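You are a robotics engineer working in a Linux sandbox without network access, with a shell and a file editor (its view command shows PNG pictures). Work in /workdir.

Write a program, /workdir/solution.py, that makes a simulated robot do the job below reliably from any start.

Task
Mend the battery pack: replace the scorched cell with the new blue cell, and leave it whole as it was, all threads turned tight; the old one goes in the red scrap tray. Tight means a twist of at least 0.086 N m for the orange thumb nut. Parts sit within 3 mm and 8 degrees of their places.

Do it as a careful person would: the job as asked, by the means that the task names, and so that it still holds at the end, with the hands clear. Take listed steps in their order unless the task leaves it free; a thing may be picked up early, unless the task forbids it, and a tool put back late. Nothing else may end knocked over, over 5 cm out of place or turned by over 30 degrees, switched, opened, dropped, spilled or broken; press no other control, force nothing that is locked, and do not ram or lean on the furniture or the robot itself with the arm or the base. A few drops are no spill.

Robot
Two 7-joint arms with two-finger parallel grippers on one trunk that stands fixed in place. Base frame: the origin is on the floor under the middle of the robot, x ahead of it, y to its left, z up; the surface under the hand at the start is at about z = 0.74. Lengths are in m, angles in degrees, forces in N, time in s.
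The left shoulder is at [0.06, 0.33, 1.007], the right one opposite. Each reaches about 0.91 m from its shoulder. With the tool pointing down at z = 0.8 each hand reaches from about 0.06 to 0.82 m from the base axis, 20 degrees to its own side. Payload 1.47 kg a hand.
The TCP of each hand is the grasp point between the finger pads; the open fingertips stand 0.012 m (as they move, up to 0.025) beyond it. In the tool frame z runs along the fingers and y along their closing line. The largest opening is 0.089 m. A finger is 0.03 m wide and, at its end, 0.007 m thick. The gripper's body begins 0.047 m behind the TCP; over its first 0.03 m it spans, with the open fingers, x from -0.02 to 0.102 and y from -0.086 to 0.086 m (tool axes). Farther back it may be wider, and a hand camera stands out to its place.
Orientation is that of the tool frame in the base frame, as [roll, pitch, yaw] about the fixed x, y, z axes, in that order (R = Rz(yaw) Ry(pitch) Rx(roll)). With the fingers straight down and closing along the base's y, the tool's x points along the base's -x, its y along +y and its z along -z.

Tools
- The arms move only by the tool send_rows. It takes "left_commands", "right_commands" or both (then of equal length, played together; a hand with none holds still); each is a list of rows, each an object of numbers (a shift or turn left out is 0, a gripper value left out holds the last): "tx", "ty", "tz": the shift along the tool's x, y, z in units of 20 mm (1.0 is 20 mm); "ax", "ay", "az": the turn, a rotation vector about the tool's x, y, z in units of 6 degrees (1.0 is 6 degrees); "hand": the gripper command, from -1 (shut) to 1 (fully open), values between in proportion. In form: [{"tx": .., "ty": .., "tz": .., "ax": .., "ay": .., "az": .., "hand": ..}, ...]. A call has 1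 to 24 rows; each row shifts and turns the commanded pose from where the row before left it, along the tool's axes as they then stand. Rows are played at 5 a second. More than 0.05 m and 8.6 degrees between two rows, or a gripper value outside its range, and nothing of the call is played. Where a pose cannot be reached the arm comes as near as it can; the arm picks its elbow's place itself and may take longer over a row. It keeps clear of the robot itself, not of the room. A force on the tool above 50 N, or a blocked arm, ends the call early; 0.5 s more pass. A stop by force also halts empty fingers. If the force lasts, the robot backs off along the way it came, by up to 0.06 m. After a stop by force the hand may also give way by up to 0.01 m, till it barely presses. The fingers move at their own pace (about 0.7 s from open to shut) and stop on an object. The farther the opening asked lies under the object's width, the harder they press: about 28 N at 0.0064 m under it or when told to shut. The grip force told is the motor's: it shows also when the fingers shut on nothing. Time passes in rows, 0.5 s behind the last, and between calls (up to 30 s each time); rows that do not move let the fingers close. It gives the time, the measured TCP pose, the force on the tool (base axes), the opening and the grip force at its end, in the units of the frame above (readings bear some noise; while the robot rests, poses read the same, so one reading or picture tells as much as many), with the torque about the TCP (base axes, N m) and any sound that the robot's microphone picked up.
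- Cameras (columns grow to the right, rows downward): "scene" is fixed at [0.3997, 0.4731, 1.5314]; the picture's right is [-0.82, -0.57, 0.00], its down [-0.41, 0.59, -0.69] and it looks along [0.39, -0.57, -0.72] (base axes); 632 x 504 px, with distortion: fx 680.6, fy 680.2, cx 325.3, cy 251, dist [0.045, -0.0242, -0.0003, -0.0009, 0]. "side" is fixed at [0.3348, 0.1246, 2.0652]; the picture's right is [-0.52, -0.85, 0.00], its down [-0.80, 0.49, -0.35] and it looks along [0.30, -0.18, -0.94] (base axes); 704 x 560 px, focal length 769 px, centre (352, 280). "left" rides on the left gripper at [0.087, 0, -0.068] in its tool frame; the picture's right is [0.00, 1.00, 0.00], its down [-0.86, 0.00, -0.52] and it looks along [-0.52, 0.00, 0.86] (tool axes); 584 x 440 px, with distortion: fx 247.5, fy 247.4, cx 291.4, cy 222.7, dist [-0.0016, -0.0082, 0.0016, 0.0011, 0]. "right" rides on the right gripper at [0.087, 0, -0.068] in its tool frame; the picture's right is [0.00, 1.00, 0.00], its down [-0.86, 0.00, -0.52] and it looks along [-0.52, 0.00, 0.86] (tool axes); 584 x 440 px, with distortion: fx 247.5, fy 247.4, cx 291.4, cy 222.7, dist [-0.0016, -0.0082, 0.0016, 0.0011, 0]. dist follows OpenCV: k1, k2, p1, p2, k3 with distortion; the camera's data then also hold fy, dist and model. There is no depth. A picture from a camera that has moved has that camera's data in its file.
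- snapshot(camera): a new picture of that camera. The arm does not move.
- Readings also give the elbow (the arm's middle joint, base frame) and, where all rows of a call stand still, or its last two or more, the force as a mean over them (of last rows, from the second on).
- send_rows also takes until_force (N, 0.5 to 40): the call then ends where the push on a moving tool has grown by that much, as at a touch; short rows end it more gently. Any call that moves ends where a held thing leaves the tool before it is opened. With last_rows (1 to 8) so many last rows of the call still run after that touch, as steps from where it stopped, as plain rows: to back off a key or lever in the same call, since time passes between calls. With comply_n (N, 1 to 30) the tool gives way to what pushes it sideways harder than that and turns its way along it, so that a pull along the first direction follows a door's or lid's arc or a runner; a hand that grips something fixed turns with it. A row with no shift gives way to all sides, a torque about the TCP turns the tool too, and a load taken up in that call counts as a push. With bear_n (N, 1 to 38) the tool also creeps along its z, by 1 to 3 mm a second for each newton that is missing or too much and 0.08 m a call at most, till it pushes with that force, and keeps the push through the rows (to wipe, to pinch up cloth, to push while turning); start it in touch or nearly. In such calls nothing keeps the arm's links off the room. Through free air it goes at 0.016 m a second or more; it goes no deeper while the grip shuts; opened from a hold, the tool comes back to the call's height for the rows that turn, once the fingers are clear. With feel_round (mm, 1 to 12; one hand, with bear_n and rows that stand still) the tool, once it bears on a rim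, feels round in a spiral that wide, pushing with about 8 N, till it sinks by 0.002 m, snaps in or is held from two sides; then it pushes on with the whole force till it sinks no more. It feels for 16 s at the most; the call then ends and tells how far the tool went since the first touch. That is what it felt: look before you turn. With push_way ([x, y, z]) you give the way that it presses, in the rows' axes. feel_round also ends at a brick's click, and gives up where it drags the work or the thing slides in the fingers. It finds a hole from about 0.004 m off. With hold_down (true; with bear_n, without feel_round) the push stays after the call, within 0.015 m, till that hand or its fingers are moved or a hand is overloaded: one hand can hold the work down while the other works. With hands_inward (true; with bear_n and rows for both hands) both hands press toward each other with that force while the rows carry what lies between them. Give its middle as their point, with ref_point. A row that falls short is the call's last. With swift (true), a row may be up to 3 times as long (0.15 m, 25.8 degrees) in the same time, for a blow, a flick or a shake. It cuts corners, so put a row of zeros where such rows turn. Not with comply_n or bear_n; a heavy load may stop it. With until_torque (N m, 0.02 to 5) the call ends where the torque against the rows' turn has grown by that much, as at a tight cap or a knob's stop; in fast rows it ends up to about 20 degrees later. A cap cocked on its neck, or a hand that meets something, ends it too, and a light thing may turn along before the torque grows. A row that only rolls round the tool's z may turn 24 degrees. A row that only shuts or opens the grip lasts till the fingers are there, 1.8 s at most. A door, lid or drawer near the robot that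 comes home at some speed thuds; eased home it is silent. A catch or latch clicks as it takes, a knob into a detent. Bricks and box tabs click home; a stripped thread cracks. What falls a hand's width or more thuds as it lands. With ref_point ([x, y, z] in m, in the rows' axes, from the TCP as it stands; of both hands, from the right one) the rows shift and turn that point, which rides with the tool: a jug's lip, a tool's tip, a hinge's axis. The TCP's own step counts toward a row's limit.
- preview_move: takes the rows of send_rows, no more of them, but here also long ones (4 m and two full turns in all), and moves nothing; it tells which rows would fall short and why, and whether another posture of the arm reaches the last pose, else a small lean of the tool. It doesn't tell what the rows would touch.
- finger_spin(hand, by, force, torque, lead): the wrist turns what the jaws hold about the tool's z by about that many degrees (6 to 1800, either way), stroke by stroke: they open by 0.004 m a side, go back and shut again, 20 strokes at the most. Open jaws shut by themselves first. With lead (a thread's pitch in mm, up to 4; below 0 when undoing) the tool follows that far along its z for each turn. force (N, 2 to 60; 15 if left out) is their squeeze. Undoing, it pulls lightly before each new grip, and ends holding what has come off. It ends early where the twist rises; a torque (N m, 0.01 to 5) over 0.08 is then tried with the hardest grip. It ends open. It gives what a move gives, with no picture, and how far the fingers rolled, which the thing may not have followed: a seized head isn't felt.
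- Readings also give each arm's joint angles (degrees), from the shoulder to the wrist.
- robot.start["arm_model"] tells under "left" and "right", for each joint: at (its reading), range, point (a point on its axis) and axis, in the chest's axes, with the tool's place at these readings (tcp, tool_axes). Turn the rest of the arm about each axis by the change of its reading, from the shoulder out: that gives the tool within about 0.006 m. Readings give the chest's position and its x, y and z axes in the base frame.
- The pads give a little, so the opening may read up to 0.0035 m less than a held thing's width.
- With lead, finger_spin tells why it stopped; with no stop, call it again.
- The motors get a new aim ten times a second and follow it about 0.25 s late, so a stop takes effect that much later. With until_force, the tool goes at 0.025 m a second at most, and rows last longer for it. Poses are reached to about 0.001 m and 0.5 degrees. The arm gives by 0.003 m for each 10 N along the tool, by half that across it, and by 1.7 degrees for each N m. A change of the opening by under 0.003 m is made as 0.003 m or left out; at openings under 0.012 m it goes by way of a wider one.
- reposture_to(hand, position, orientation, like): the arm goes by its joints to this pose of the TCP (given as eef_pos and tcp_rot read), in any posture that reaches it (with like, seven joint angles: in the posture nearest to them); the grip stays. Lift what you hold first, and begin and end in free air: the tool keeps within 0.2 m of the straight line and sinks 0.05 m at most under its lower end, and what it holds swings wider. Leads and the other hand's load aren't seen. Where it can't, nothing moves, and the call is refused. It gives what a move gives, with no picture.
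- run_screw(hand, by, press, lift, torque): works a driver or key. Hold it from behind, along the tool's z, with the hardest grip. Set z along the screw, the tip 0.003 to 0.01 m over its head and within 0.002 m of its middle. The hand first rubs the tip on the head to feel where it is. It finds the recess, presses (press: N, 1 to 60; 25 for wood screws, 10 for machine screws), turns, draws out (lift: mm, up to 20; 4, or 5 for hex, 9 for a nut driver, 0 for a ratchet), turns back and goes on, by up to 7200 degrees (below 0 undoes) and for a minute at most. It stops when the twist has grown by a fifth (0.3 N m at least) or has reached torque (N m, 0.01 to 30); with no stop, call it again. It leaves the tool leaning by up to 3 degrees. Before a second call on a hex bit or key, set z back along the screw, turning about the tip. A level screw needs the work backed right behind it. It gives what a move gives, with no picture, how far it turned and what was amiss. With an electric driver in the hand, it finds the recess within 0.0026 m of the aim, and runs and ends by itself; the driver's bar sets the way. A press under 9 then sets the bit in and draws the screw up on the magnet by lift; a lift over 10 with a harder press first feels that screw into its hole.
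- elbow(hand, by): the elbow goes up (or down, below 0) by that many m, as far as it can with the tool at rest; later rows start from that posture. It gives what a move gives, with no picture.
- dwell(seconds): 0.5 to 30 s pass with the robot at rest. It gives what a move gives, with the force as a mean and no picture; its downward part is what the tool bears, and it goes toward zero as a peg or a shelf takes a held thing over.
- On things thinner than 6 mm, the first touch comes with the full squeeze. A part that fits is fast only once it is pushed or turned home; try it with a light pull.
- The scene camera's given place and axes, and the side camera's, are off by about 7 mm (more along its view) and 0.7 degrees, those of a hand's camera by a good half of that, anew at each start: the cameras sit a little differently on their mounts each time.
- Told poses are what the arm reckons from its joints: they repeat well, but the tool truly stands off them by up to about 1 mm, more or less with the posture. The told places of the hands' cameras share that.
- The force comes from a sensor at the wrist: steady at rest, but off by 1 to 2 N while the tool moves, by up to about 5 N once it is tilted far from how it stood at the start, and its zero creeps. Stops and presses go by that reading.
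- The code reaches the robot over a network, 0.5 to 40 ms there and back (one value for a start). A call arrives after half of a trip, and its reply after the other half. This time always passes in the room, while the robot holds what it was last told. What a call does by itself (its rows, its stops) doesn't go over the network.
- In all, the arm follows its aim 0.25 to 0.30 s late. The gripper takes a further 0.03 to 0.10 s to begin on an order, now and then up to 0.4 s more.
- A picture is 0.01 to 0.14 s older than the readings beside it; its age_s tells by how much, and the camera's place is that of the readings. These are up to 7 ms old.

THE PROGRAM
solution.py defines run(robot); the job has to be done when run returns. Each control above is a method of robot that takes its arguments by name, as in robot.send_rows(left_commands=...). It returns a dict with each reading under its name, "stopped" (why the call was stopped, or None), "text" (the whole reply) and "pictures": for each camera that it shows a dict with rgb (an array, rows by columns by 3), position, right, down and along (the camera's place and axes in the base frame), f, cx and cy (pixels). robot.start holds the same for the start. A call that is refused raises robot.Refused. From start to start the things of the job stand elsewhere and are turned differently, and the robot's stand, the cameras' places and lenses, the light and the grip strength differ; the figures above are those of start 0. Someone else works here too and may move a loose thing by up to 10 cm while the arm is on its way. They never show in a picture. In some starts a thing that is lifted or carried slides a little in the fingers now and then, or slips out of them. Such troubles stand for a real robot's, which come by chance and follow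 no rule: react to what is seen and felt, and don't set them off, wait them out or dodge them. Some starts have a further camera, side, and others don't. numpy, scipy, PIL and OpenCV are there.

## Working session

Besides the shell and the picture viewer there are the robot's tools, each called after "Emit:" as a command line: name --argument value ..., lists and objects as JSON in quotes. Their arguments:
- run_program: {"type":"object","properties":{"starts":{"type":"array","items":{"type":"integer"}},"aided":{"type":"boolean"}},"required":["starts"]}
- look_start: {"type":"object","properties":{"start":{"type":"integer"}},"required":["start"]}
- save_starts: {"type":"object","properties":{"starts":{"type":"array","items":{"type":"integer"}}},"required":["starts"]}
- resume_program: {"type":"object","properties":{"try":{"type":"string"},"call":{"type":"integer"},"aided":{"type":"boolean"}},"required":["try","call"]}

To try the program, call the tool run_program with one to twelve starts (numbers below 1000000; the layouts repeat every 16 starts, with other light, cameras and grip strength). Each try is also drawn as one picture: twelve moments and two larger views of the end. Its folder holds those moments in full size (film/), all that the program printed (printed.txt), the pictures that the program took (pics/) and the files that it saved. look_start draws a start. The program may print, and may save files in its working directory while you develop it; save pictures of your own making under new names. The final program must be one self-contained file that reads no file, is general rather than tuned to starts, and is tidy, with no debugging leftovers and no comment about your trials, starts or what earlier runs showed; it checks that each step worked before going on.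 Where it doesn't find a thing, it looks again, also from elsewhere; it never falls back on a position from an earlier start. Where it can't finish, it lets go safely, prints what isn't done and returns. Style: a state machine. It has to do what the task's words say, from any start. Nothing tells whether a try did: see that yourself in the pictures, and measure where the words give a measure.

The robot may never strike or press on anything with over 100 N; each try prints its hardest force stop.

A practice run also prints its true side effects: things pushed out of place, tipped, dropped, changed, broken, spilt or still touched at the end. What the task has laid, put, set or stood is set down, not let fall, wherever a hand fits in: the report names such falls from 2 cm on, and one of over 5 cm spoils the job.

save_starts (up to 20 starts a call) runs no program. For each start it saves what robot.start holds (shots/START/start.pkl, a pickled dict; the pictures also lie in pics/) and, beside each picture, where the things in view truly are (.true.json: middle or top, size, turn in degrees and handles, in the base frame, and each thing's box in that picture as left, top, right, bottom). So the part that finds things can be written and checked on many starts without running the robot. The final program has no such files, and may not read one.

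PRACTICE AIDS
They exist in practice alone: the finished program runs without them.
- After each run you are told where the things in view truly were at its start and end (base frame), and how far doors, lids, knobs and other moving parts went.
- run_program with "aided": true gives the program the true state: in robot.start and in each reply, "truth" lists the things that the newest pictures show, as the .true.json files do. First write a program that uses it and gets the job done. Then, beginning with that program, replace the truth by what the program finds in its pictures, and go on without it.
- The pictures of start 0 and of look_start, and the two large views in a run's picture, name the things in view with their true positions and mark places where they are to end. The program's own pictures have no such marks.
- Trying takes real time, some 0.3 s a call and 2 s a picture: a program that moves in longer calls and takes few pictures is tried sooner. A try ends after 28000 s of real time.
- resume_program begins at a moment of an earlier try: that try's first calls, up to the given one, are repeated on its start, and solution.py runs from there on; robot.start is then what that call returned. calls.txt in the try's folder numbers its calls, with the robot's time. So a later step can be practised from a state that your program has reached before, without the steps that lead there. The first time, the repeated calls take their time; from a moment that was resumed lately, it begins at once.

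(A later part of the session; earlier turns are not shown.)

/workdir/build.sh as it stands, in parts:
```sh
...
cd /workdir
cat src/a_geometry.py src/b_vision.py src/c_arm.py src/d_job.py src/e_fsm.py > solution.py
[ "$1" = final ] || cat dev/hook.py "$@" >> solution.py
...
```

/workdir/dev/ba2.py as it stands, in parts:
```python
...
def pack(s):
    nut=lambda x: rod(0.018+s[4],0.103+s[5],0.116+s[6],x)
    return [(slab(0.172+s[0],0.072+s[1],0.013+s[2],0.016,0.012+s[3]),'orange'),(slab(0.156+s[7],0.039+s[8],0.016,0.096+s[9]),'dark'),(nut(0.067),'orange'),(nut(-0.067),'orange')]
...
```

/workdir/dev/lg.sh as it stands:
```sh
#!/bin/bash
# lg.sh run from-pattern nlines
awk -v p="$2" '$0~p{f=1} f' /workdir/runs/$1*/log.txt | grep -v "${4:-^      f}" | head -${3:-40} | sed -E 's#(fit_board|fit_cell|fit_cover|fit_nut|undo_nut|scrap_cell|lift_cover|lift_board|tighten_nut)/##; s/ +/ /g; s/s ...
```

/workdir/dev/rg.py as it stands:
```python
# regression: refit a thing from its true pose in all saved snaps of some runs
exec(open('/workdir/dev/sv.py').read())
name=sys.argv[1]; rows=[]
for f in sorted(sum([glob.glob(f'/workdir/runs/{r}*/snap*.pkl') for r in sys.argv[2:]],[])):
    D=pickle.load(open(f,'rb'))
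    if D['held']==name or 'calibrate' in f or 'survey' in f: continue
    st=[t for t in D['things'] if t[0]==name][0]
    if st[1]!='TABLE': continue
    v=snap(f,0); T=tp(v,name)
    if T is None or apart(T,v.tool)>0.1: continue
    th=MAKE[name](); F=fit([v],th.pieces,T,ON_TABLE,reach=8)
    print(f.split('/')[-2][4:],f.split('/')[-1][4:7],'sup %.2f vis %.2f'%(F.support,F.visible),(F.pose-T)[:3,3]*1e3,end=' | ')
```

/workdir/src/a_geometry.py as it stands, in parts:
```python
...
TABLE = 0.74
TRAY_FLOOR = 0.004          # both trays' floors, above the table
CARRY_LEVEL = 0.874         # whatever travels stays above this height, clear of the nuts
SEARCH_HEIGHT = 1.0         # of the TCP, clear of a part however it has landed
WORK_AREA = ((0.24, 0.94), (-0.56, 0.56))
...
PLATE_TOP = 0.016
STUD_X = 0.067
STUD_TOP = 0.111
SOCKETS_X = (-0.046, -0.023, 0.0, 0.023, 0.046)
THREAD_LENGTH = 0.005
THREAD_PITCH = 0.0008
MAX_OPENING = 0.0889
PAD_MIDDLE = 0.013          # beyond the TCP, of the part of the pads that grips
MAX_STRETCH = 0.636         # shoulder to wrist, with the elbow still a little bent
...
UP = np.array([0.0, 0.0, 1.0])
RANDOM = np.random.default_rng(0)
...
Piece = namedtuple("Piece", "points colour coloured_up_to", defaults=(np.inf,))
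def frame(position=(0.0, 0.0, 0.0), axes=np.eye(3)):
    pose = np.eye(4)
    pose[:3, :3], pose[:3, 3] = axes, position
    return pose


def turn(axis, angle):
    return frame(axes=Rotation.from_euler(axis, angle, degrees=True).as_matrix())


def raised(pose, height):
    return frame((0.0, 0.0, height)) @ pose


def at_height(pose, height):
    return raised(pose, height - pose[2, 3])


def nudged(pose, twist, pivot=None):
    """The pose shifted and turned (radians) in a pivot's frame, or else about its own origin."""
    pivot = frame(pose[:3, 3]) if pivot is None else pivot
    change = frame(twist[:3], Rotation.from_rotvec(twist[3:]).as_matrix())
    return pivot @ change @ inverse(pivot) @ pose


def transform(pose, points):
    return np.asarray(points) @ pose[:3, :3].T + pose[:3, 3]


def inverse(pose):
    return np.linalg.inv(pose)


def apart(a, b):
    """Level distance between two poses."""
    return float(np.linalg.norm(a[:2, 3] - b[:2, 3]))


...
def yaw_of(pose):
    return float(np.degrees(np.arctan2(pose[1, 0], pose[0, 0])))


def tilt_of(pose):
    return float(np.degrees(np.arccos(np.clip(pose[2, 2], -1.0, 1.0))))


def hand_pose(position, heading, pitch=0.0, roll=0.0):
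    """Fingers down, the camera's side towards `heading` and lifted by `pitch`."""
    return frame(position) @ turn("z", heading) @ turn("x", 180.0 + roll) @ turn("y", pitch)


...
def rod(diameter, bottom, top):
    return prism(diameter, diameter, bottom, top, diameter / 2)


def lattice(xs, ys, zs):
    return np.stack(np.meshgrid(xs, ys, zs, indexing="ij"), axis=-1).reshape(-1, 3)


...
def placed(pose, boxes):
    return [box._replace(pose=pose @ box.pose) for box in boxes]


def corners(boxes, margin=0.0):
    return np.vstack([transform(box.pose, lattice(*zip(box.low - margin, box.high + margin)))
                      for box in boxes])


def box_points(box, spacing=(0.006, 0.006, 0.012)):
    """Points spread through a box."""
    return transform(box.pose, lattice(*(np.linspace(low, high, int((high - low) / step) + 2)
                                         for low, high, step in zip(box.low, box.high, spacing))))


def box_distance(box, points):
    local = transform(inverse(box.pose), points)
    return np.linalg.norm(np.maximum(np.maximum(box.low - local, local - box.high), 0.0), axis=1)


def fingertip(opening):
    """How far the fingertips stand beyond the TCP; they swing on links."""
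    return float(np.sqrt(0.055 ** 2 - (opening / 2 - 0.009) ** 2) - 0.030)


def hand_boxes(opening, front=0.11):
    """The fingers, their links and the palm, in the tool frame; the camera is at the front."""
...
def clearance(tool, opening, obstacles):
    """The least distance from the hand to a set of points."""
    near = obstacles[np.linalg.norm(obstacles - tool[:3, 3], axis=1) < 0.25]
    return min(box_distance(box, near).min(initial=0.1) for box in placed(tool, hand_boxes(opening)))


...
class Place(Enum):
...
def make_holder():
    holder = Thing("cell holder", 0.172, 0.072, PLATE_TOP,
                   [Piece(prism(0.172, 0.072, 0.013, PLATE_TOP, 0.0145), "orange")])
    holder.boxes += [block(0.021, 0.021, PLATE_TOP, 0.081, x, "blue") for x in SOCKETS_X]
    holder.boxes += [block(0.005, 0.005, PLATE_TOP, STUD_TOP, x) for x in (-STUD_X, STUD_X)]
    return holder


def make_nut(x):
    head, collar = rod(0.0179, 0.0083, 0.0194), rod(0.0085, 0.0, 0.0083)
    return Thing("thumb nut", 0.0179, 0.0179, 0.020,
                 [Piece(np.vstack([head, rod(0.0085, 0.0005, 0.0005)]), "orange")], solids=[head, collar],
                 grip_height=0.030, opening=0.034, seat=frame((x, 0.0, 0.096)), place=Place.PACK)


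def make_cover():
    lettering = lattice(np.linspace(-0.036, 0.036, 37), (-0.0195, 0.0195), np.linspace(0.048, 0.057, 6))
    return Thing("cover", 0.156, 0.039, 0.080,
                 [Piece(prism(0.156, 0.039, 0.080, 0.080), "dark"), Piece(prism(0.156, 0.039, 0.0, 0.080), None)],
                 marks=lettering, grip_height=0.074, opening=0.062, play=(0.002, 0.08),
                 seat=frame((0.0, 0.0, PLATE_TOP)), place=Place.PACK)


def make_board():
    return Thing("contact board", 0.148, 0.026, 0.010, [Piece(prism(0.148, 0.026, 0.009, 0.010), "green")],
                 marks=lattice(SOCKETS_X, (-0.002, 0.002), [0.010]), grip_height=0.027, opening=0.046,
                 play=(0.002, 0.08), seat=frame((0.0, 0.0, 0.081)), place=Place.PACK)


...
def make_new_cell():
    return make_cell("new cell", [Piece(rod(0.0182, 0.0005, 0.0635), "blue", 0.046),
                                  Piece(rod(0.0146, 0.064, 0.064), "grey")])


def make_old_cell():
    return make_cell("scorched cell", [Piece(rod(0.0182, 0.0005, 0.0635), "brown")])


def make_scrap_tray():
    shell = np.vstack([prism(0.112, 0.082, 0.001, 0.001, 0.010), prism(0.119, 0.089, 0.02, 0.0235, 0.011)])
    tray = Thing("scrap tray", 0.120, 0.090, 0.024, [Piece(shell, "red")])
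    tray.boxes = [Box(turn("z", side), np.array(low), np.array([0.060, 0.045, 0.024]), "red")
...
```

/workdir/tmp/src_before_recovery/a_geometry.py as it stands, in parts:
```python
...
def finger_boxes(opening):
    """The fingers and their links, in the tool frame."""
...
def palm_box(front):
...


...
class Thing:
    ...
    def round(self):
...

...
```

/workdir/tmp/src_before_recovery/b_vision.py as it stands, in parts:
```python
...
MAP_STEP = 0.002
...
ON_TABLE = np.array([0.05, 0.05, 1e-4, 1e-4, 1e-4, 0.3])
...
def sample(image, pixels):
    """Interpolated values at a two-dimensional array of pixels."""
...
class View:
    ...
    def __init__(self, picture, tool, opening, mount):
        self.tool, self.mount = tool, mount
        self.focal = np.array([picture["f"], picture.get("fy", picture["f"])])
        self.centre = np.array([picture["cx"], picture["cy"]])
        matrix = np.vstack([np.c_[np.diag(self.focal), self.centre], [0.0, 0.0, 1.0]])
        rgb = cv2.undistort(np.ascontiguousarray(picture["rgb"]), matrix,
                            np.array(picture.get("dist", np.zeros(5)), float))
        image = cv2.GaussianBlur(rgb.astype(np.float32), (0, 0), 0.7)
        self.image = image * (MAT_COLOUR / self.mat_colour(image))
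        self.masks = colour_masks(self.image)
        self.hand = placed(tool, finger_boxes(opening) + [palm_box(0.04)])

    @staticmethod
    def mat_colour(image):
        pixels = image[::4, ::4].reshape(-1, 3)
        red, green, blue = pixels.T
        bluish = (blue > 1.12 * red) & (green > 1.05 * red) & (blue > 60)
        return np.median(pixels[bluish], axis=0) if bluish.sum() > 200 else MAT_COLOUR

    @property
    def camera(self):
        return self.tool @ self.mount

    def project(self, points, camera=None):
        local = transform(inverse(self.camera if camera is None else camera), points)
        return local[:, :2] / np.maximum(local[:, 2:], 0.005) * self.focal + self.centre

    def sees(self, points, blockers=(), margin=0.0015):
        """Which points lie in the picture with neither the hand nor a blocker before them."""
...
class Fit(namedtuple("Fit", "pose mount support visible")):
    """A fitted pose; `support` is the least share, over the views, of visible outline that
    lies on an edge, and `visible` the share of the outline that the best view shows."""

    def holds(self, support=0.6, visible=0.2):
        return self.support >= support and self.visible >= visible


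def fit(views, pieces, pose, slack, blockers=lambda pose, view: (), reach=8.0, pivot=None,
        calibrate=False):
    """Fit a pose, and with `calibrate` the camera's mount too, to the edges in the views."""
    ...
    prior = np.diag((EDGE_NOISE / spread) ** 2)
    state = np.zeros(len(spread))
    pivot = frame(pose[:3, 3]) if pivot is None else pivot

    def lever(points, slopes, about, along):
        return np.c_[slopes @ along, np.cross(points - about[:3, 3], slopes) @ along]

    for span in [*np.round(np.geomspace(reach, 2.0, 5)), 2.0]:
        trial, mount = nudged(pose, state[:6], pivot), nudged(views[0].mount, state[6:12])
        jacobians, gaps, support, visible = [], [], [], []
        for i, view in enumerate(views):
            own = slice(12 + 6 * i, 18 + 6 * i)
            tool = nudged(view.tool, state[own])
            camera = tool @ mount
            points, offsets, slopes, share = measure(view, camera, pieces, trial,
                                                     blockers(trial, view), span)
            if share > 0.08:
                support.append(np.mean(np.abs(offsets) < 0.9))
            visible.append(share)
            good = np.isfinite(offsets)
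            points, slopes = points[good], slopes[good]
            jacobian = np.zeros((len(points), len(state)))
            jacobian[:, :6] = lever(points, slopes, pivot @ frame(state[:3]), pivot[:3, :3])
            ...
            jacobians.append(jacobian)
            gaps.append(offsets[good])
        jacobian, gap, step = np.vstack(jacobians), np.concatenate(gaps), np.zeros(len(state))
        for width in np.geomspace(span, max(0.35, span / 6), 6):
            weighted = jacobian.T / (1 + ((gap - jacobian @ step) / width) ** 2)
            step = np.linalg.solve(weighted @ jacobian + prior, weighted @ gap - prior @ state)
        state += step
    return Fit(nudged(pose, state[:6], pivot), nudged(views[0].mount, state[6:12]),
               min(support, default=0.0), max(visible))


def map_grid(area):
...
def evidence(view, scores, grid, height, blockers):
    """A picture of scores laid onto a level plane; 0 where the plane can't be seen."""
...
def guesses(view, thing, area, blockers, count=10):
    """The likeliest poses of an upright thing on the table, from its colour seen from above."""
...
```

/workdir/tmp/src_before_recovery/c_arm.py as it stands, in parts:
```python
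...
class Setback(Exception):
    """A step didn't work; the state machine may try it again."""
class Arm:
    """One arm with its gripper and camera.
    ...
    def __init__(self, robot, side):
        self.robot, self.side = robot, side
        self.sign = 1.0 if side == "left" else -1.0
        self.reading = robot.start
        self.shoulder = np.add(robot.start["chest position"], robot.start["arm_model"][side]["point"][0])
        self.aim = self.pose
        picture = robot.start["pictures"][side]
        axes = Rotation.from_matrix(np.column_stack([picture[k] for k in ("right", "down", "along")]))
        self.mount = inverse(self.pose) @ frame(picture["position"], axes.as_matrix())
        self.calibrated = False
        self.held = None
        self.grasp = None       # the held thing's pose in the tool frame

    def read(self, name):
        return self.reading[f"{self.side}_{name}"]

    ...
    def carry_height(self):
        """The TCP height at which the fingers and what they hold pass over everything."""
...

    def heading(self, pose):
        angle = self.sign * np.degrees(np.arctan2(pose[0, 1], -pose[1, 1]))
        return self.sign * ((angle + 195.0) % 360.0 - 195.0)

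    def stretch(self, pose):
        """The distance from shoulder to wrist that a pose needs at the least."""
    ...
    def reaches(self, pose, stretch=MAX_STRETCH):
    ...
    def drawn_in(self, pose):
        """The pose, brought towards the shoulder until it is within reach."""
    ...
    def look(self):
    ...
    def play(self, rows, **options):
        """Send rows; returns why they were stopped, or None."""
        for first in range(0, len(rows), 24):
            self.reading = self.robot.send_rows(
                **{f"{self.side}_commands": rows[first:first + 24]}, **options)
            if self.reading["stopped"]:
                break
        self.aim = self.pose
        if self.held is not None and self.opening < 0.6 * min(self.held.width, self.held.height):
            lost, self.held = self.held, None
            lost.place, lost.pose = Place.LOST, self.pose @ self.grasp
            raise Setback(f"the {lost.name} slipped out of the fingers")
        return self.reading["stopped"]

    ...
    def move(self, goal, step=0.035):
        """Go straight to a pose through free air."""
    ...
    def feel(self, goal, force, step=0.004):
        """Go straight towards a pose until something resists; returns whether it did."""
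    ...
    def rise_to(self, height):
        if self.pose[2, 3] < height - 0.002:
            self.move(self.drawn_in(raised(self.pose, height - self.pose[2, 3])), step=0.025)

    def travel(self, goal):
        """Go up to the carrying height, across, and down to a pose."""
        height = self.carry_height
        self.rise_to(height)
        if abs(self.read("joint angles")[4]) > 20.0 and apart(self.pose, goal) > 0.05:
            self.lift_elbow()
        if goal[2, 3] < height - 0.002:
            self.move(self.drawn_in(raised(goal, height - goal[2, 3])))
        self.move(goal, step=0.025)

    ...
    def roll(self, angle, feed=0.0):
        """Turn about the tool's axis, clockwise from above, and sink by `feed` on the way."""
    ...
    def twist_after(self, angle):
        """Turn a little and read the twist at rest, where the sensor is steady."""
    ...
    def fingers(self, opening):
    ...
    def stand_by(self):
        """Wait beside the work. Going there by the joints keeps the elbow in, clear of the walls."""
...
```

```bash
cd /workdir; python - <<'E'
import re
s=open('src/b_vision.py').read()
s=s.replace("placed(tool, finger_boxes(opening) + [palm_box(0.04)])","placed(tool, hand_boxes(opening, front=0.04))")
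s=s.replace('''    """A fitted pose; `support` is the least share, over the views, of visible outline that
    lies on an edge, and `visible` the share of the outline that the best view shows."""''','''    """A fitted pose; `support` is the share of visible outline that lies on an edge in most
    views, and `visible` the share of the outline that the best view shows."""''')
s=s.replace('''        trial, mount = nudged(pose, state[:6], pivot), nudged(views[0].mount, state[6:12])
''','''        trial = nudged(pose, state[:6], pivot)
''')
s=s.replace("camera = tool @ mount\n","camera = tool @ nudged(view.mount, state[6:12])\n")
s=s.replace("min(support, default=0.0), max(visible))","sorted(support)[len(support) // 3] if support else 0.0, max(visible))")
s=s.replace('''        self.hand = placed(''','''        self.hand = placed(''')
s+='''

class Silhouettes:
    """Finds a thing in any attitude, by matching its silhouette to its colour in several views."""

    def __init__(self, views, thing, known):
        self.views, self.thing, self.known = views, thing, known
        self.charts = [self.chart(view) for view in views]
        hulls = [ConvexHull(solid) for solid in thing.solids]
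        facets = np.vstack([hull.points[hull.simplices] for hull in hulls])
        normals = np.cross(facets[:, 1] - facets[:, 0], facets[:, 2] - facets[:, 0])
        areas = np.linalg.norm(normals, axis=1)
        chosen = np.searchsorted(np.cumsum(areas), (np.arange(400) + 0.5) / 400 * areas.sum())
        self.skin = np.einsum("nk,nkd->nd", RANDOM.dirichlet((1, 1, 1), 400), facets[chosen]) - thing.middle
        self.normals = normals[chosen] / areas[chosen, None]

    def chart(self, view):
        """1 where the colour shows, -1 where not, 0 where a known thing may hide or mimic it."""
        mask = view.masks[self.thing.colour]
        chart = np.where(mask, 1.0, -1.0).astype(np.float32)
        for box in sorted(self.known, key=lambda box: corners([box])[:, 2].max()):
            pixels = view.project(corners([box], margin=0.0015)).clip(-2000, 2500).astype(np.int32)
            zone = cv2.fillConvexPoly(np.zeros(mask.shape, np.uint8), cv2.convexHull(pixels), 1) > 0
            chart[zone] = mask[zone] & (box.colour != self.thing.colour)
        rays = (np.argwhere(np.ones(mask.shape))[:, ::-1] - view.centre) / view.focal
        open_view = view.sees(transform(view.camera, 0.2 * np.c_[rays, np.ones(len(rays))]))
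        return cv2.GaussianBlur(chart * open_view.reshape(mask.shape), (0, 0), 0.8)

    def overlap(self, middles, axes):
        """For many poses at once, the charts' sum over the silhouettes, and their size."""
        score, size = 0.0, 0.0
        for view, chart in zip(self.views, self.charts):
            into = inverse(view.camera)
            turned = (into[:3, :3] @ axes).transpose(0, 2, 1)
            local = self.skin @ turned + transform(into, middles)[:, None]
            weights = np.abs((self.normals @ turned * local).sum(axis=2)) / np.linalg.norm(local, axis=2) ** 3
            pixels = local[..., :2] / np.maximum(local[..., 2:], 0.005) * view.focal + view.centre
            score = score + (sample(chart, pixels.clip(-10.0, 2000.0)) * weights).sum(axis=1)
            size = size + weights.sum(axis=1)
        return score, size

    def agreement(self, pose):
        """From -1, where the views rule a pose out, to 1."""
        score, size = self.overlap(transform(pose, [self.thing.middle]), pose[None, :3, :3])
        return float(score[0] / size[0])

    def seeds(self, near, radius, count):
        """Points where the views agree on a patch of the colour, nearer ones preferred."""
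        ticks = [np.arange(max(low, middle - radius), min(high, middle + radius), 0.004)
                 for middle, (low, high) in zip(near, ((0.18, 0.94), WORK_AREA[1]))]
        ticks.append(TABLE + np.arange(0.005, 0.16, 0.008))
        points, shape = lattice(*ticks), [len(tick) for tick in ticks]
        votes = sum(sample(chart, view.project(points).reshape(shape[0], -1, 2).clip(-10.0, 2000.0))
                    for view, chart in zip(self.views, self.charts)).reshape(shape)
        inner, outer = (uniform_filter(votes, (size, size, 1))
                        for size in np.round(np.array([0.5, 3.0]) * self.thing.width / 0.004))
        merit = (inner - 0.5 * outer).ravel() - 3.0 * np.linalg.norm(points[:, :2] - near[:2], axis=1)
        merit[inner.ravel() < 0.8] = -np.inf
        for _ in range(count):
            if np.isfinite(merit.max()):
                seed = points[merit.argmax()]
                merit[np.linalg.norm(points[:, :2] - seed[:2], axis=1) < 0.5 * self.thing.length + 0.02] = -np.inf
                yield seed

    def best_pose(self, seed):
        """Evolve a crowd of random poses round a point towards the one that overlaps best."""
        extent = max(self.thing.length, self.thing.height)
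        square = Rotation.create_group("O")[RANDOM.integers(24, size=2000)]
        axes = (Rotation.from_rotvec(RANDOM.uniform(-np.pi, np.pi, (2000, 1)) * UP) * square).as_matrix()
        middles = seed + RANDOM.normal(0.0, 0.25 * extent, (2000, 3))
        middles[:, 2] = np.maximum(middles[:, 2], TABLE + 0.005)
        best = np.argsort(-self.overlap(middles, axes)[0])[:30]
        for spread in np.geomspace(0.3, 0.02, 30):
            scale = spread * np.tile(np.arange(16) / 15, len(best))[:, None]
            middles = np.repeat(middles[best], 16, axis=0) + RANDOM.normal(0.0, 0.4 * extent * scale, (len(scale), 3))
            axes = (Rotation.from_rotvec(RANDOM.normal(0.0, scale, (len(scale), 3))).as_matrix()
                    @ np.repeat(axes[best], 16, axis=0))
            scores = self.overlap(middles, axes)[0].reshape(-1, 16)
            best = scores.argmax(axis=1) + 16 * np.arange(len(scores))
            best = best[np.argsort(-scores.max(axis=1))[:max(4, len(best) - 1)]]
        return frame(middles[best[0]], axes[best[0]]) @ frame(-self.thing.middle)

    def brightness(self, pose, points, normals):
        """The red values of the points on the thing's skin that face the cameras."""
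        values, points, normals = [np.zeros(0)], transform(pose, points), normals @ pose[:3, :3].T
        for view in self.views:
            rays = view.camera[:3, 3] - points
            seen = (rays * normals).sum(axis=1) > 0.3 * np.linalg.norm(rays, axis=1)
            seen &= view.sees(points, self.known, margin=-0.002)
            if seen.any():
                values.append(view.values(view.image[..., 0], points[seen]))
        return np.concatenate(values)

    def marks_show(self, pose):
        """Positive if the marks are light where a pose has them, negative if not, 0 if hidden."""
        thing = self.thing
        faces = ConvexHull(thing.solids[0]).equations

        def lit(points):
            return self.brightness(pose, points, faces[(points @ faces[:, :3].T + faces[:, 3]).argmax(axis=1), :3])

        marks, body = lit(thing.marks), lit(self.skin + thing.middle)
        return float(np.mean(marks) / np.median(body) - 1.3) if len(marks) and len(body) else 0.0
'''
open('src/b_vision.py','w').write(s)

s=open('src/c_arm.py').read()
s=s.replace('''        self.grasp = None       # the held thing's pose in the tool frame
''','''        self.grasp = None       # the held thing's pose in the tool frame
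        self.top = UP           # the side of it, in its own frame, that is up when it's set down
        self.span = 0.0         # the fingers' opening on it
''')
a=s.index('    @property\n    def carry_height'); b=s.index('    def heading(')
s=s[:a]+'''    def carry_height(self, pose):
        """The TCP height at which the hand, turned as at `pose`, passes over everything."""
        points = corners(hand_boxes(0.018))
        if self.held is not None:
            points = np.vstack([points, transform(self.grasp, self.held.points)])
        return CARRY_LEVEL - (points @ pose[2, :3]).min()

'''+s[b:]
s=s.replace("self.opening < 0.6 * min(self.held.width, self.held.height)","self.opening < self.span - 0.006")
s=s.replace("self.move(self.drawn_in(raised(self.pose, height - self.pose[2, 3])), step=0.025)","self.move(self.drawn_in(at_height(self.pose, height)), step=0.025)")
s=s.replace("height = self.carry_height\n","height = max(self.carry_height(self.pose), self.carry_height(goal))\n")
s=s.replace("self.move(self.drawn_in(raised(goal, height - goal[2, 3])))","self.move(self.drawn_in(at_height(goal, height)))")
open('src/c_arm.py','w').write(s)
E
cat > src/d_job.py <<'E'

# ------------------------------------------------------------------------------ workbench

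class Bench:
    """What is known of the table and the things on it, and the looking that keeps it true."""

    def __init__(self, robot):
        self.arms = [Arm(robot, "left"), Arm(robot, "right")]
        self.holder, self.scrap = make_holder(), make_scrap_tray()
        self.cover, self.board = make_cover(), make_board()
        self.nuts = [make_nut(-STUD_X), make_nut(STUD_X)]
        self.new_cell, self.old_cell = make_new_cell(), make_old_cell()
        self.parts = [self.cover, self.board, *self.nuts, self.old_cell, self.new_cell]
        self.grid = map_grid(WORK_AREA)
        self.bare = np.zeros(self.grid.shape[:2], bool)     # where the bare mat has been seen

    def use(self, arm):
        for other in self.arms:
            if other is not arm:
                other.stand_by()
        return arm

    def nearest_arm(self, pose):
        return min(self.arms, key=lambda arm: apart(pose, frame(arm.shoulder)))

    def pose_of(self, thing):
        if thing.place is Place.PACK:
            return self.holder.pose @ thing.seat
        for arm in self.arms:
            if arm.held is thing:
                return arm.pose @ arm.grasp
        return thing.pose

    def lose(self, part, why):
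        """Note that a part has to be searched for; returns the setback to raise."""
        part.pose, part.place = self.pose_of(part), Place.LOST
        return Setback(f"the {part.name} {why}")

    def load(self, pose, but=None):
        """Boxes round what the holder carries, were it at `pose`."""
        boxes = placed(pose, self.holder.boxes[1:])
        for part in self.parts:
            if part.place is Place.PACK and part is not but:
                boxes += placed(pose @ part.seat, part.boxes)
        return boxes

    def standing(self, but=None):
        """Boxes round every known thing on the table."""
        boxes = []
        if but is not self.holder and self.holder.pose is not None:
            boxes += placed(self.holder.pose, self.holder.boxes[:1]) + self.load(self.holder.pose, but)
        for thing in (self.scrap, *self.parts):
            resting = thing.place in (Place.TABLE, Place.SCRAP, Place.ASKEW)
            if resting and thing is not but and thing.pose is not None:
                boxes += placed(thing.pose, thing.boxes)
        return boxes

    def obstacles(self, but=None):
        return np.vstack([box_points(box) for box in self.standing(but)])

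    def in_hand(self, view):
        return [box for arm in self.arms if arm.held is not None and arm.mount is view.mount
                for box in placed(view.tool @ arm.grasp, arm.held.boxes)]

    def fit_standing(self, views, thing, start, reach=6.0):
        """Fit a thing that stands on the table or on a tray's floor."""
        others = self.standing(thing)

        def blockers(pose, view):
            return others + self.in_hand(view) + (self.load(pose) if thing is self.holder else [])

        def slack(height):
            return ON_TABLE + (0.0, 0.0, height, 0.0, 0.0, 0.0)

        if thing in (self.holder, self.scrap):
            trusted = any(arm.calibrated and arm.mount is views[0].mount for arm in self.arms)
            return fit(views, thing.pieces, at_height(start, TABLE), slack(0.0 if trusted else 0.005),
                       blockers, reach)
        loose = fit(views, thing.pieces, start, slack(0.002), blockers, reach).pose
        floor = TABLE + (TRAY_FLOOR if loose[2, 3] > TABLE + TRAY_FLOOR / 2 else 0.0)
        return fit(views, thing.pieces, at_height(loose, floor), ON_TABLE, blockers, 4.0)

    def spot(self, view, thing):
        """Look for an upright thing in one view, nearest its last place first; notes where it is."""
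        def starts():
            blockers = self.standing(thing) + self.in_hand(view)
            if thing.pose is None:
                yield from guesses(view, thing, WORK_AREA, blockers)
                return
            yield thing.pose
            area = [(max(low, middle - 0.15), min(high, middle + 0.15))
                    for middle, (low, high) in zip(thing.pose[:2, 3], WORK_AREA)]
            for pose in sorted(guesses(view, thing, area, blockers), key=lambda pose: apart(pose, thing.pose)):
                yield pose if pose[:2, 0] @ thing.pose[:2, 0] >= 0 else pose @ turn("z", 180.0)

        for start in starts():
            result = self.fit_standing([view], thing, start, reach=10.0)
            if result.holds(support=0.6 if thing is self.scrap else 0.7,
                            visible=0.25 if thing is self.holder else 0.4):
                thing.pose = result.pose
                return True
        return False

    def seated_at(self, views, part):
        """Where a part is that sits on or a little over its seat in the pack, or None."""
        seat = self.holder.pose @ part.seat
        others = [box for other in self.parts if other.place is Place.PACK and other is not part
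                  and other.seat[2, 3] + other.height > part.seat[2, 3] + part.height
                  for box in placed(self.pose_of(other), other.boxes)]
        slack = np.array([0.002, 0.002, 0.005, 0.01, 0.01, 0.01])
        results = [fit(views, part.pieces, raised(seat, rise), slack, lambda pose, view: others, 5.0)
                   for rise in (0.0, THREAD_LENGTH)]
        result = max(results, key=lambda result: result.support)
        return result.pose if result.holds(support=0.5) and apart(result.pose, seat) < 0.003 else None

    def stations(self, arm):
        """Poses from which an arm's camera takes in its side of the table."""
        spots = ((0.40, 0.18, -160.0), (0.58, 0.14, -160.0), (0.56, 0.30, -110.0), (0.50, 0.10, 100.0))
        return [arm.drawn_in(hand_pose((x, y * arm.sign, 1.04), heading * arm.sign))
                for x, y, heading in spots]

    def look_from(self, arm, pose):
        self.use(arm).travel(arm.drawn_in(pose))
        if arm.held is None and arm.opening < MAX_OPENING - 0.003:
            arm.fingers(MAX_OPENING)
        return arm.look()

    def search(self, thing):
        """Look for an upright thing from above its last place, then all over the table."""
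        arms = [arm for arm in self.arms if arm.held is not None] or self.arms
        plan = [(arm, pose) for arm in arms for pose in self.stations(arm)]
        if thing.pose is not None:
            arm = arms[0] if len(arms) == 1 else self.nearest_arm(thing.pose)
            plan[:0] = [(arm, hand_pose((*thing.pose[:2, 3], SEARCH_HEIGHT), heading * arm.sign))
                        for heading in (-160.0, -70.0, 100.0)]
        if not any(self.spot(self.look_from(arm, pose), thing) for arm, pose in plan):
            raise Setback(f"the {thing.name} can't be found")

    def calibrate(self, arm):
        """Find how the camera sits on the hand from views all round the closed pack."""
        start = at_height(self.holder.pose, TABLE)
        rounds = zip(np.linspace(-158.0, 134.0, 7) * arm.sign, (0.97, 0.91, 0.94, 0.91, 0.94, 0.91, 0.93))
        views = [self.look_from(arm, hand_pose((*start[:2, 3], height), heading) @ frame((0.015, 0.0, 0.0)))
                 for heading, height in rounds]
        pieces = self.holder.pieces + [Piece(transform(nut.seat, nut.solids[0]), "orange") for nut in self.nuts]
        for reach in (16.0, 4.0):
            result = fit(views, pieces, start, ON_TABLE,
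                         lambda pose, view: placed(pose @ self.cover.seat, self.cover.boxes),
                         reach, calibrate=True)
            start = result.pose
            for view in views:
                view.mount = result.mount
        if not result.holds():
            self.search(self.holder)
            raise Setback("the views of the pack don't agree")
        self.holder.pose, arm.mount, arm.calibrated = result.pose, result.mount, True
        return views

    def mat_evidence(self, view):
        return evidence(view, np.where(view.masks["mat"], 1.0, -1.0), self.grid, TABLE,
                        self.standing() + self.in_hand(view))

    def room_at(self, points):
        """The width of bare mat round some points."""
        room = cv2.distanceTransform(np.pad(self.bare, 1).astype(np.uint8), cv2.DIST_L2, 3)[1:-1, 1:-1]
        cells = np.round((points[:, :2] - self.grid[0, 0]) / MAP_STEP).astype(int)
        cells = np.clip(cells, 0, np.array(room.shape) - 1)
        return room[cells[:, 0], cells[:, 1]].min(initial=100.0) * MAP_STEP

    def check_grasp(self, arm, view):
        """Measure how the held thing sits in the fingers now; it may have slid down or pitched."""
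        thing, (shift, pitch) = arm.held, arm.held.play
        pads = frame(transform(view.tool, (0.0, 0.0, PAD_MIDDLE))) @ turn("z", arm.heading(view.tool))
        slack = np.array([shift, 0.0005, 0.004, 0.005, pitch, 0.005]) + 2e-5

        def attempt(slide, lean):
            start = nudged(view.tool @ arm.grasp, np.array([0.0, 0.0, -slide, 0.0, lean, 0.0]), pads)
            return fit([view], thing.pieces, start, slack, reach=7.0, pivot=pads)

        result = attempt(0.0, 0.0)
        if not result.holds(support=0.75):
            tries = [attempt(slide, lean) for slide in np.arange(-0.004, min(thing.height, 0.03), 0.004)
                     for lean in {-2 * pitch, 0.0, 2 * pitch}]
            result = max([result, *tries], key=lambda result: result.support)
        if result.holds(support=0.45):
            arm.grasp = inverse(view.tool) @ result.pose


class Finder:
    """Finds a part that got away, however it has landed."""

    def __init__(self, bench):
        self.bench = bench

    def look_round(self, point, height):
        arm = self.bench.nearest_arm(frame(point))
        headings = (np.array([-150.0, -60.0, 30.0, 120.0]) + RANDOM.uniform(-10.0, 10.0)) * arm.sign
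        if abs(arm.heading(arm.pose) - headings[-1]) < abs(arm.heading(arm.pose) - headings[0]):
            headings = headings[::-1]
        self.bench.use(arm).rise_to(height)
        return [self.bench.look_from(arm, hand_pose((*point[:2], height), heading) @ frame((0.05, 0.0, 0.0)))
                for heading in headings]

    def candidates(self, views, part, radius):
        """Rough poses that fit the views, the likeliest first."""
        matcher = Silhouettes(views, part, self.bench.standing(part))
        poses = [matcher.best_pose(seed) for seed in matcher.seeds(part.pose[:3, 3], radius, count=4)]
        merits = [matcher.agreement(pose) - 0.5 * apart(pose, part.pose) for pose in poses]
        return [poses[i] for i in np.argsort(merits)[::-1][:2]]

    def rough_poses(self, part):
        bench = self.bench
        views = self.look_round(transform(part.pose, part.middle), SEARCH_HEIGHT)
        if apart(part.pose, bench.holder.pose) < 0.2:
            any(bench.spot(view, bench.holder) for view in views)
        yield from self.candidates(views, part, radius=0.25)
        views += [bench.look_from(arm, pose) for arm in bench.arms for pose in bench.stations(arm)]
        yield from self.candidates(views, part, radius=1.0)

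    def right_way_round(self, matcher, pose, part):
        """Of the poses with about the same silhouette, the one that the part is really in."""
        flips = [pose @ frame(part.middle) @ turn(axis, angle) @ frame(-part.middle)
                 for axis, angle in (("x", 0.0), ("x", 180.0), ("y", 180.0), ("z", 180.0))]
        middle = transform(pose, [part.middle])
        under = [corners([box])[:, 2].max() for box in matcher.known
                 if any(box_distance(box, middle - np.outer(np.arange(0.0, 0.02, 0.004), UP)) == 0.0)]
        floor = max([height for height in under if height < middle[0, 2]], default=TABLE + TRAY_FLOOR / 4)

        def merit(flip):
            if part.marks is not None:
                looks = matcher.marks_show(flip)
            else:
                looks = matcher.agreement(flip) - 30.0 * abs(transform(flip, part.points)[:, 2].min() - floor)
            return looks + 1e-3 * flip[:3, 0] @ part.pose[:3, 0]

        return max(flips, key=merit)

    def measure(self, views, part, rough):
        """The part's exact pose, from close views round a rough one, or None."""
        known = self.bench.standing(part)
        matcher = Silhouettes(views, part, known)
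        pose = self.right_way_round(matcher, matcher.best_pose(transform(rough, part.middle)), part)
        pieces = [Piece(solid, part.colour) for solid in part.solids]
        top = transform(pose, part.middle)[2]
        blockers = [box for box in known if corners([box])[:, 2].max() > top and box.colour is not None
                    and box_distance(box, transform(pose, [part.middle]))[0] > 0.5 * part.width]
        result = fit(views, pieces, pose, np.array([0.005] * 3 + [0.1] * 3), lambda pose, view: blockers,
                     reach=6.0, pivot=frame(transform(pose, part.middle)))
        if result.holds(support=0.45):
            return self.right_way_round(matcher, result.pose, part)
        return pose if matcher.agreement(pose) > 0.6 else None

    def place_of(self, part, pose):
        bench, upright = self.bench, tilt_of(pose) < (8.0 if part.round else 2.0)
        if part.seat is not None and upright:
            seat = bench.holder.pose @ part.seat
            square = part.round or abs(pose[:3, 1] @ seat[:3, 0]) < 0.03
            rise = pose[2, 3] - seat[2, 3] - (THREAD_LENGTH if part in bench.nuts else 0.0)
            if square and apart(pose, seat) < 0.003 and rise < 0.003:
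                return Place.PACK
        if part is bench.old_cell:
            inside = np.abs(transform(inverse(bench.scrap.pose) @ pose, part.points)[:, :2]).max(axis=0)
            if np.all(inside < (bench.scrap.length / 2, bench.scrap.width / 2)):
                return Place.SCRAP
        return Place.TABLE if upright and pose[2, 3] < TABLE + TRAY_FLOOR + 0.003 else Place.ASKEW

    def find(self, part):
        for rough in self.rough_poses(part):
            height = max(0.91, transform(rough, part.points)[:, 2].max() + 0.09)
            pose = self.measure(self.look_round(transform(rough, part.middle), height), part, rough)
            if pose is not None:
                part.place = self.place_of(part, pose)
                part.pose = frame(pose[:3, 3]) @ turn("z", yaw_of(pose)) if part.place is Place.TABLE else pose
                return
        raise Setback(f"the {part.name} can't be found")


# -------------------------------------------------------------------------------- handling

Grip = namedtuple("Grip", "cost tool span top")


def stance(thing, grasp, top=UP):
    """A held thing's pose when it rests over the origin, `top` up, with the hand's heading 0."""
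    across = (grasp[1, :3] @ top) * top - grasp[1, :3]
    across /= np.linalg.norm(across)
    axes = np.array([np.cross(across, top), across, top])
    return frame(-np.r_[(axes @ thing.middle)[:2], (thing.points @ top).min()], axes)


def turns_left(thing, top):
    """How many quarter turns in the fingers make a thing upright from having `top` up."""
    if abs(top[2]) > 0.5:
        return 0 if top[2] > 0.0 else 2
    return 1 if thing.round or abs(top[0]) > 0.5 else 2


def righting_grips(thing, pose):
    """Grips on two opposite sides of a thing as it lies, each with a side that can then be set
    on top by pitching the hand; the cheap ones hold well and bring it nearest to upright."""
    spins = [turn("x", angle) for angle in (0.0, 90.0, 180.0, 270.0)]
    core = box_points(thing.boxes[0], (0.005, 0.005, 0.005))
    if thing.round:
        level = turn("z", yaw_of(frame(axes=np.column_stack([pose[2, :3]] * 3))))
        spins = [level @ spin for spin in spins + [turn("z", angle) for angle in range(15, 360, 15)]]
        core = np.outer(np.linspace(*np.unique(thing.solids[0][:, 2]), 30), UP)
    middle = transform(pose, thing.middle)
    body, core = (transform(pose, points) - middle for points in (thing.points, core))
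    ticks = np.linspace(-1.0, 1.0, 31) * (max(thing.length, thing.height) / 2 + 0.015)
    shifts = lattice(ticks, [0.0], ticks - PAD_MIDDLE)
    for spin, pitch in product(spins, np.arange(-30.0, 76.0, 15.0)):
        across = (pose @ spin)[:3, 1]
        span = np.ptp(body @ across)
        if abs(across[2]) > 0.6 or span > MAX_OPENING - 0.006:
            continue
        axes = hand_pose((0.0, 0.0, 0.0), np.degrees(np.arctan2(across[0], -across[1])), pitch,
                         -np.degrees(np.arcsin(across[2])))[:3, :3]
        hand = corners(hand_boxes(span)) @ axes.T
        x, _, z = np.moveaxis(np.unique(np.round(core @ axes * (1, 0, 1), 4), axis=0) - shifts[:, None], 2, 0)
        hold = np.minimum(0.015 - np.abs(x), np.minimum(fingertip(span) - z, z + 0.010)).clip(0.0, 0.004).sum(axis=1)
        costs = (0.5 * (1.0 - hold / hold.max()) + 2.0 * np.linalg.norm(shifts + PAD_MIDDLE * UP, axis=1)
                 + 0.002 * abs(pitch) + 0.3 * abs(across[2]))

        def clear_of_floor(up):
            return shifts @ axes.T @ up + (hand @ up).min() > (body @ up).min() + 0.001

        usable = (hold > 0.12 * hold.max()) & (z.min(axis=1) > -0.030) & clear_of_floor(UP)
        for top in (sign * spin[:3, axis] for axis in (0, 2) for sign in (1.0, -1.0)):
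            up = pose[:3, :3] @ top
            final_pitch = np.degrees(np.arctan2(up @ axes[:, 0], -up @ axes[:, 2]))
            if -32.0 < final_pitch < 77.0:
                total = costs + turns_left(thing, top) + 0.002 * abs(final_pitch) + RANDOM.uniform(0, 0.08, len(costs))
                total[~(usable & clear_of_floor(up))] = np.inf
                for i in np.argsort(total)[:3 if thing.round else 12]:
                    if np.isfinite(total[i]):
                        yield Grip(total[i], frame(middle + axes @ shifts[i], axes), span, top)


class Handler:
    """Picking things up, setting them down and fitting them into the pack."""

    def __init__(self, bench):
        self.bench = bench

    def grips(self, thing, pose, pitch):
        """The tool poses that grip a thing standing at `pose`."""
        in_row = thing.place is Place.PACK and thing not in self.bench.nuts
        pads = (0.0, 0.0, thing.grip_height + 0.0003 * pitch - PAD_MIDDLE)
        return [pose @ hand_pose(pads, heading, pitch) @ frame((0.0, 0.0, -PAD_MIDDLE))
                for heading in range(0, 360, 15 if thing.round and not in_row else 180)]

    def choose_grip(self, thing, onward):
        """The arm and the grip, in the thing's frame, that suit both ends of its way best.

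        `onward(arm, grasp)` tells the stretch needed where the thing is to go."""
        bench, pose = self.bench, self.bench.pose_of(thing)
        obstacles, choices = bench.obstacles(thing), []
        for pitch in (0.0, 10.0, 20.0) if thing in (bench.new_cell, bench.old_cell) else (0.0,):
            for tool in self.grips(thing, pose, pitch):
                room = 0.02 if thing.place is Place.PACK else clearance(tool, thing.opening, obstacles)
                for arm in bench.arms:
                    if room > 0.002 and arm.reaches(tool, MAX_STRETCH + 0.012):
                        there = onward(arm, inverse(tool) @ pose)
                        cost = (max(arm.stretch(tool), there, 0.56) + 10 * max(0.0, there - MAX_STRETCH)
                                + 0.002 * pitch + 4 * max(0.0, 0.02 - room) + 0.01 * arm.stretch(tool)
                                + 0.00002 * abs(arm.sign * arm.heading(tool) + 120.0))
                        choices.append((cost, arm, inverse(pose) @ tool))
        if not choices:
            thing.pose, thing.place = pose, Place.ASKEW
            raise Setback(f"the {thing.name} can't be gripped in the usual way where it stands")
        return min(choices, key=lambda choice: choice[0])[1:]

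    def pack_vantage(self, arm, tool):
        """A pose beside the pack, near the tool pose given, with the plate in plain view."""
        pose = self.bench.holder.pose
        across = pose[:3, 1] * np.sign(pose[:3, 1] @ (arm.shoulder - pose[:3, 3]))
        aside = 0.075 if arm.held is None or arm.held.round else 0.14
        position = (*(pose[:3, 3] + aside * across)[:2], max(arm.carry_height(tool), 0.92))
        poses = [hand_pose(position, yaw_of(pose) + side) for side in (0.0, 180.0)]
        return arm.drawn_in(min(poses, key=lambda pose: abs(arm.heading(pose) - arm.heading(tool))
                                + 1000 * (not arm.reaches(pose, 1.0))))

    def close_in(self, arm, target, tool_for):
        """Look at a standing thing from two sides, ending at the pose `tool_for()` over it.

        Returns the last view, or None if the thing wasn't where it was expected."""
        bench, before, tool = self.bench, target.pose, tool_for()
        if target is bench.holder:
            vantage = self.pack_vantage(arm, tool)
        else:
            heading, height = arm.heading(tool), max(arm.carry_height(tool), tool[2, 3] + 0.04)
            vantage = arm.drawn_in(hand_pose((*tool[:2, 3], height), heading - np.sign(heading) * 70.0))
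        arm.travel(vantage)
        views = [arm.look()]
        if not bench.spot(views[0], target):
            if target in bench.parts:
                raise bench.lose(target, "isn't standing where it was")
            bench.search(target)
            return None
        if apart(target.pose, before) > 0.02:
            return None
        if arm.held is not None:
            bench.check_grasp(arm, views[0])
        arm.travel(arm.drawn_in(tool_for()))
        views.append(arm.look())
        result = bench.fit_standing(views, target, target.pose)
        if not result.holds(support=0.55):
            return None
        target.pose = result.pose
        return views[1]

    def view_pack(self, arm):
        """Look at the pack from where the hand is and from beside it; returns the two views."""
        bench = self.bench
        for _ in range(3):
            before, views = bench.holder.pose, [arm.look()]
            arm.travel(self.pack_vantage(arm, arm.pose))
            views.append(arm.look())
            if not bench.spot(views[1], bench.holder):
                bench.search(bench.holder)
            if apart(bench.holder.pose, before) < 0.005:
                break
        return views

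    def rise_over_seat(self, views, part):
        """How far over its seat a part is seen to sit; it counts as lost if it isn't there."""
        pose = self.bench.seated_at(views, part)
        if pose is None:
            raise self.bench.lose(part, "doesn't show in its place")
        return pose[2, 3] - self.bench.pose_of(part)[2, 3]

    def over(self, tool, thing):
        """A tool pose lifted until the fingertips are clear of a thing, or of the pack's studs."""
        top = transform(self.bench.pose_of(thing), thing.points)[:, 2].max()
        if thing.place is Place.PACK:
            top = TABLE + STUD_TOP + 0.005
        return raised(tool, top + 0.015 - transform(tool, corners(hand_boxes(0.018)))[:, 2].min())

    def descend(self, arm, tool, thing):
        """Lower the open fingers round a thing; returns whether they got there."""
        hover = self.over(tool, thing)
        arm.move(raised(hover, -0.008))
        arm.feel(tool, force=4.0)
        if arm.pose[2, 3] - tool[2, 3] > 0.002:
            arm.move(hover, step=0.01)
            return False
        return True

    def reach_for(self, thing, onward=lambda arm, grasp: 0.0):
        """Bring a hand's open fingers round an upright thing; returns the arm."""
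        bench = self.bench
        target = bench.holder if thing.place is Place.PACK else thing
        for _ in range(4):
            arm, grip = self.choose_grip(thing, onward)
            bench.use(arm).fingers(thing.opening)
            if (self.close_in(arm, target, lambda: self.over(bench.pose_of(thing) @ grip, thing))
                    and self.descend(arm, bench.pose_of(thing) @ grip, thing)):
                return arm
        raise bench.lose(thing, "can't be got between the fingers")

    def grip(self, arm, thing, span=None):
        """Shut the fingers on a thing and check that it is between them."""
        opening = arm.opening
        arm.fingers(0.0)
        arm.span = arm.opening
        if abs(arm.span - (span or thing.width)) > 0.004:
            arm.fingers(opening)
            raise self.bench.lose(thing, "isn't between the fingers")

    def hold(self, arm, thing, top=UP):
        """Note that the gripped thing now goes with the hand, centred and squared by the fingers."""
        pose = self.bench.pose_of(thing)
        if thing.place is not Place.ASKEW:
            flipped = not thing.round and pose[:2, 0] @ arm.pose[:2, 0] < 0
            pose = frame(pose[:3, 3]) @ turn("z", arm.heading(arm.pose) + 180.0 * flipped)
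        arm.grasp = inverse(arm.pose) @ pose
        arm.grasp[1, 3] -= transform(arm.grasp, thing.middle)[1]
        arm.held, arm.top, thing.place = thing, top, Place.HAND

    def lift(self, arm, *waypoints):
        """Lift the thing just gripped without forcing it; if it sticks, put it back."""
        thing, start = arm.held, arm.pose
        for goal in waypoints:
            if all(arm.feel(goal, force=6.0) for _ in range(3)):
                arm.feel(start, force=3.0)
                self.let_go(arm, Place.LOST)
                raise Setback(f"the {thing.name} doesn't come free")

    def take(self, thing, onward=lambda arm, grasp: 0.0):
        """Pick an upright thing up from the table or out of the pack; returns the arm."""
        in_pack = thing.place is Place.PACK
        arm = self.reach_for(thing, onward)
        self.grip(arm, thing)
        self.hold(arm, thing)
        self.lift(arm, raised(arm.pose, STUD_TOP + 0.006 - thing.seat[2, 3] if in_pack else 0.02))
        if in_pack:
            self.bench.check_grasp(arm, arm.look())
        return arm

    def choose_righting_grip(self, thing):
        bench = self.bench
        obstacles = bench.obstacles(thing)
        for grip in sorted(righting_grips(thing, thing.pose), key=lambda grip: grip.cost):
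            arms = [arm for arm in bench.arms if arm.reaches(grip.tool)]
            opening = min(grip.span + 0.012, MAX_OPENING)
            if arms and clearance(grip.tool, opening, obstacles) > 0.002:
                return min(arms, key=lambda arm: arm.stretch(grip.tool)), grip, opening
        raise bench.lose(thing, "lies where no hand can get at it")

    def take_askew(self, thing):
        """Pick a thing up as it lies, level it and lift it clear; returns the arm."""
        bench, pose = self.bench, thing.pose
        arm, grip, opening = self.choose_righting_grip(thing)
        hover = self.over(grip.tool, thing)
        bench.use(arm).rise_to(SEARCH_HEIGHT)
        arm.travel(arm.drawn_in(at_height(hover, SEARCH_HEIGHT)))
        arm.fingers(opening)
        arm.move(hover, step=0.025)
        if Silhouettes([arm.look()], thing, bench.standing(thing)).agreement(pose) < -0.1:
            raise bench.lose(thing, "has moved")
        if not self.descend(arm, grip.tool, thing):
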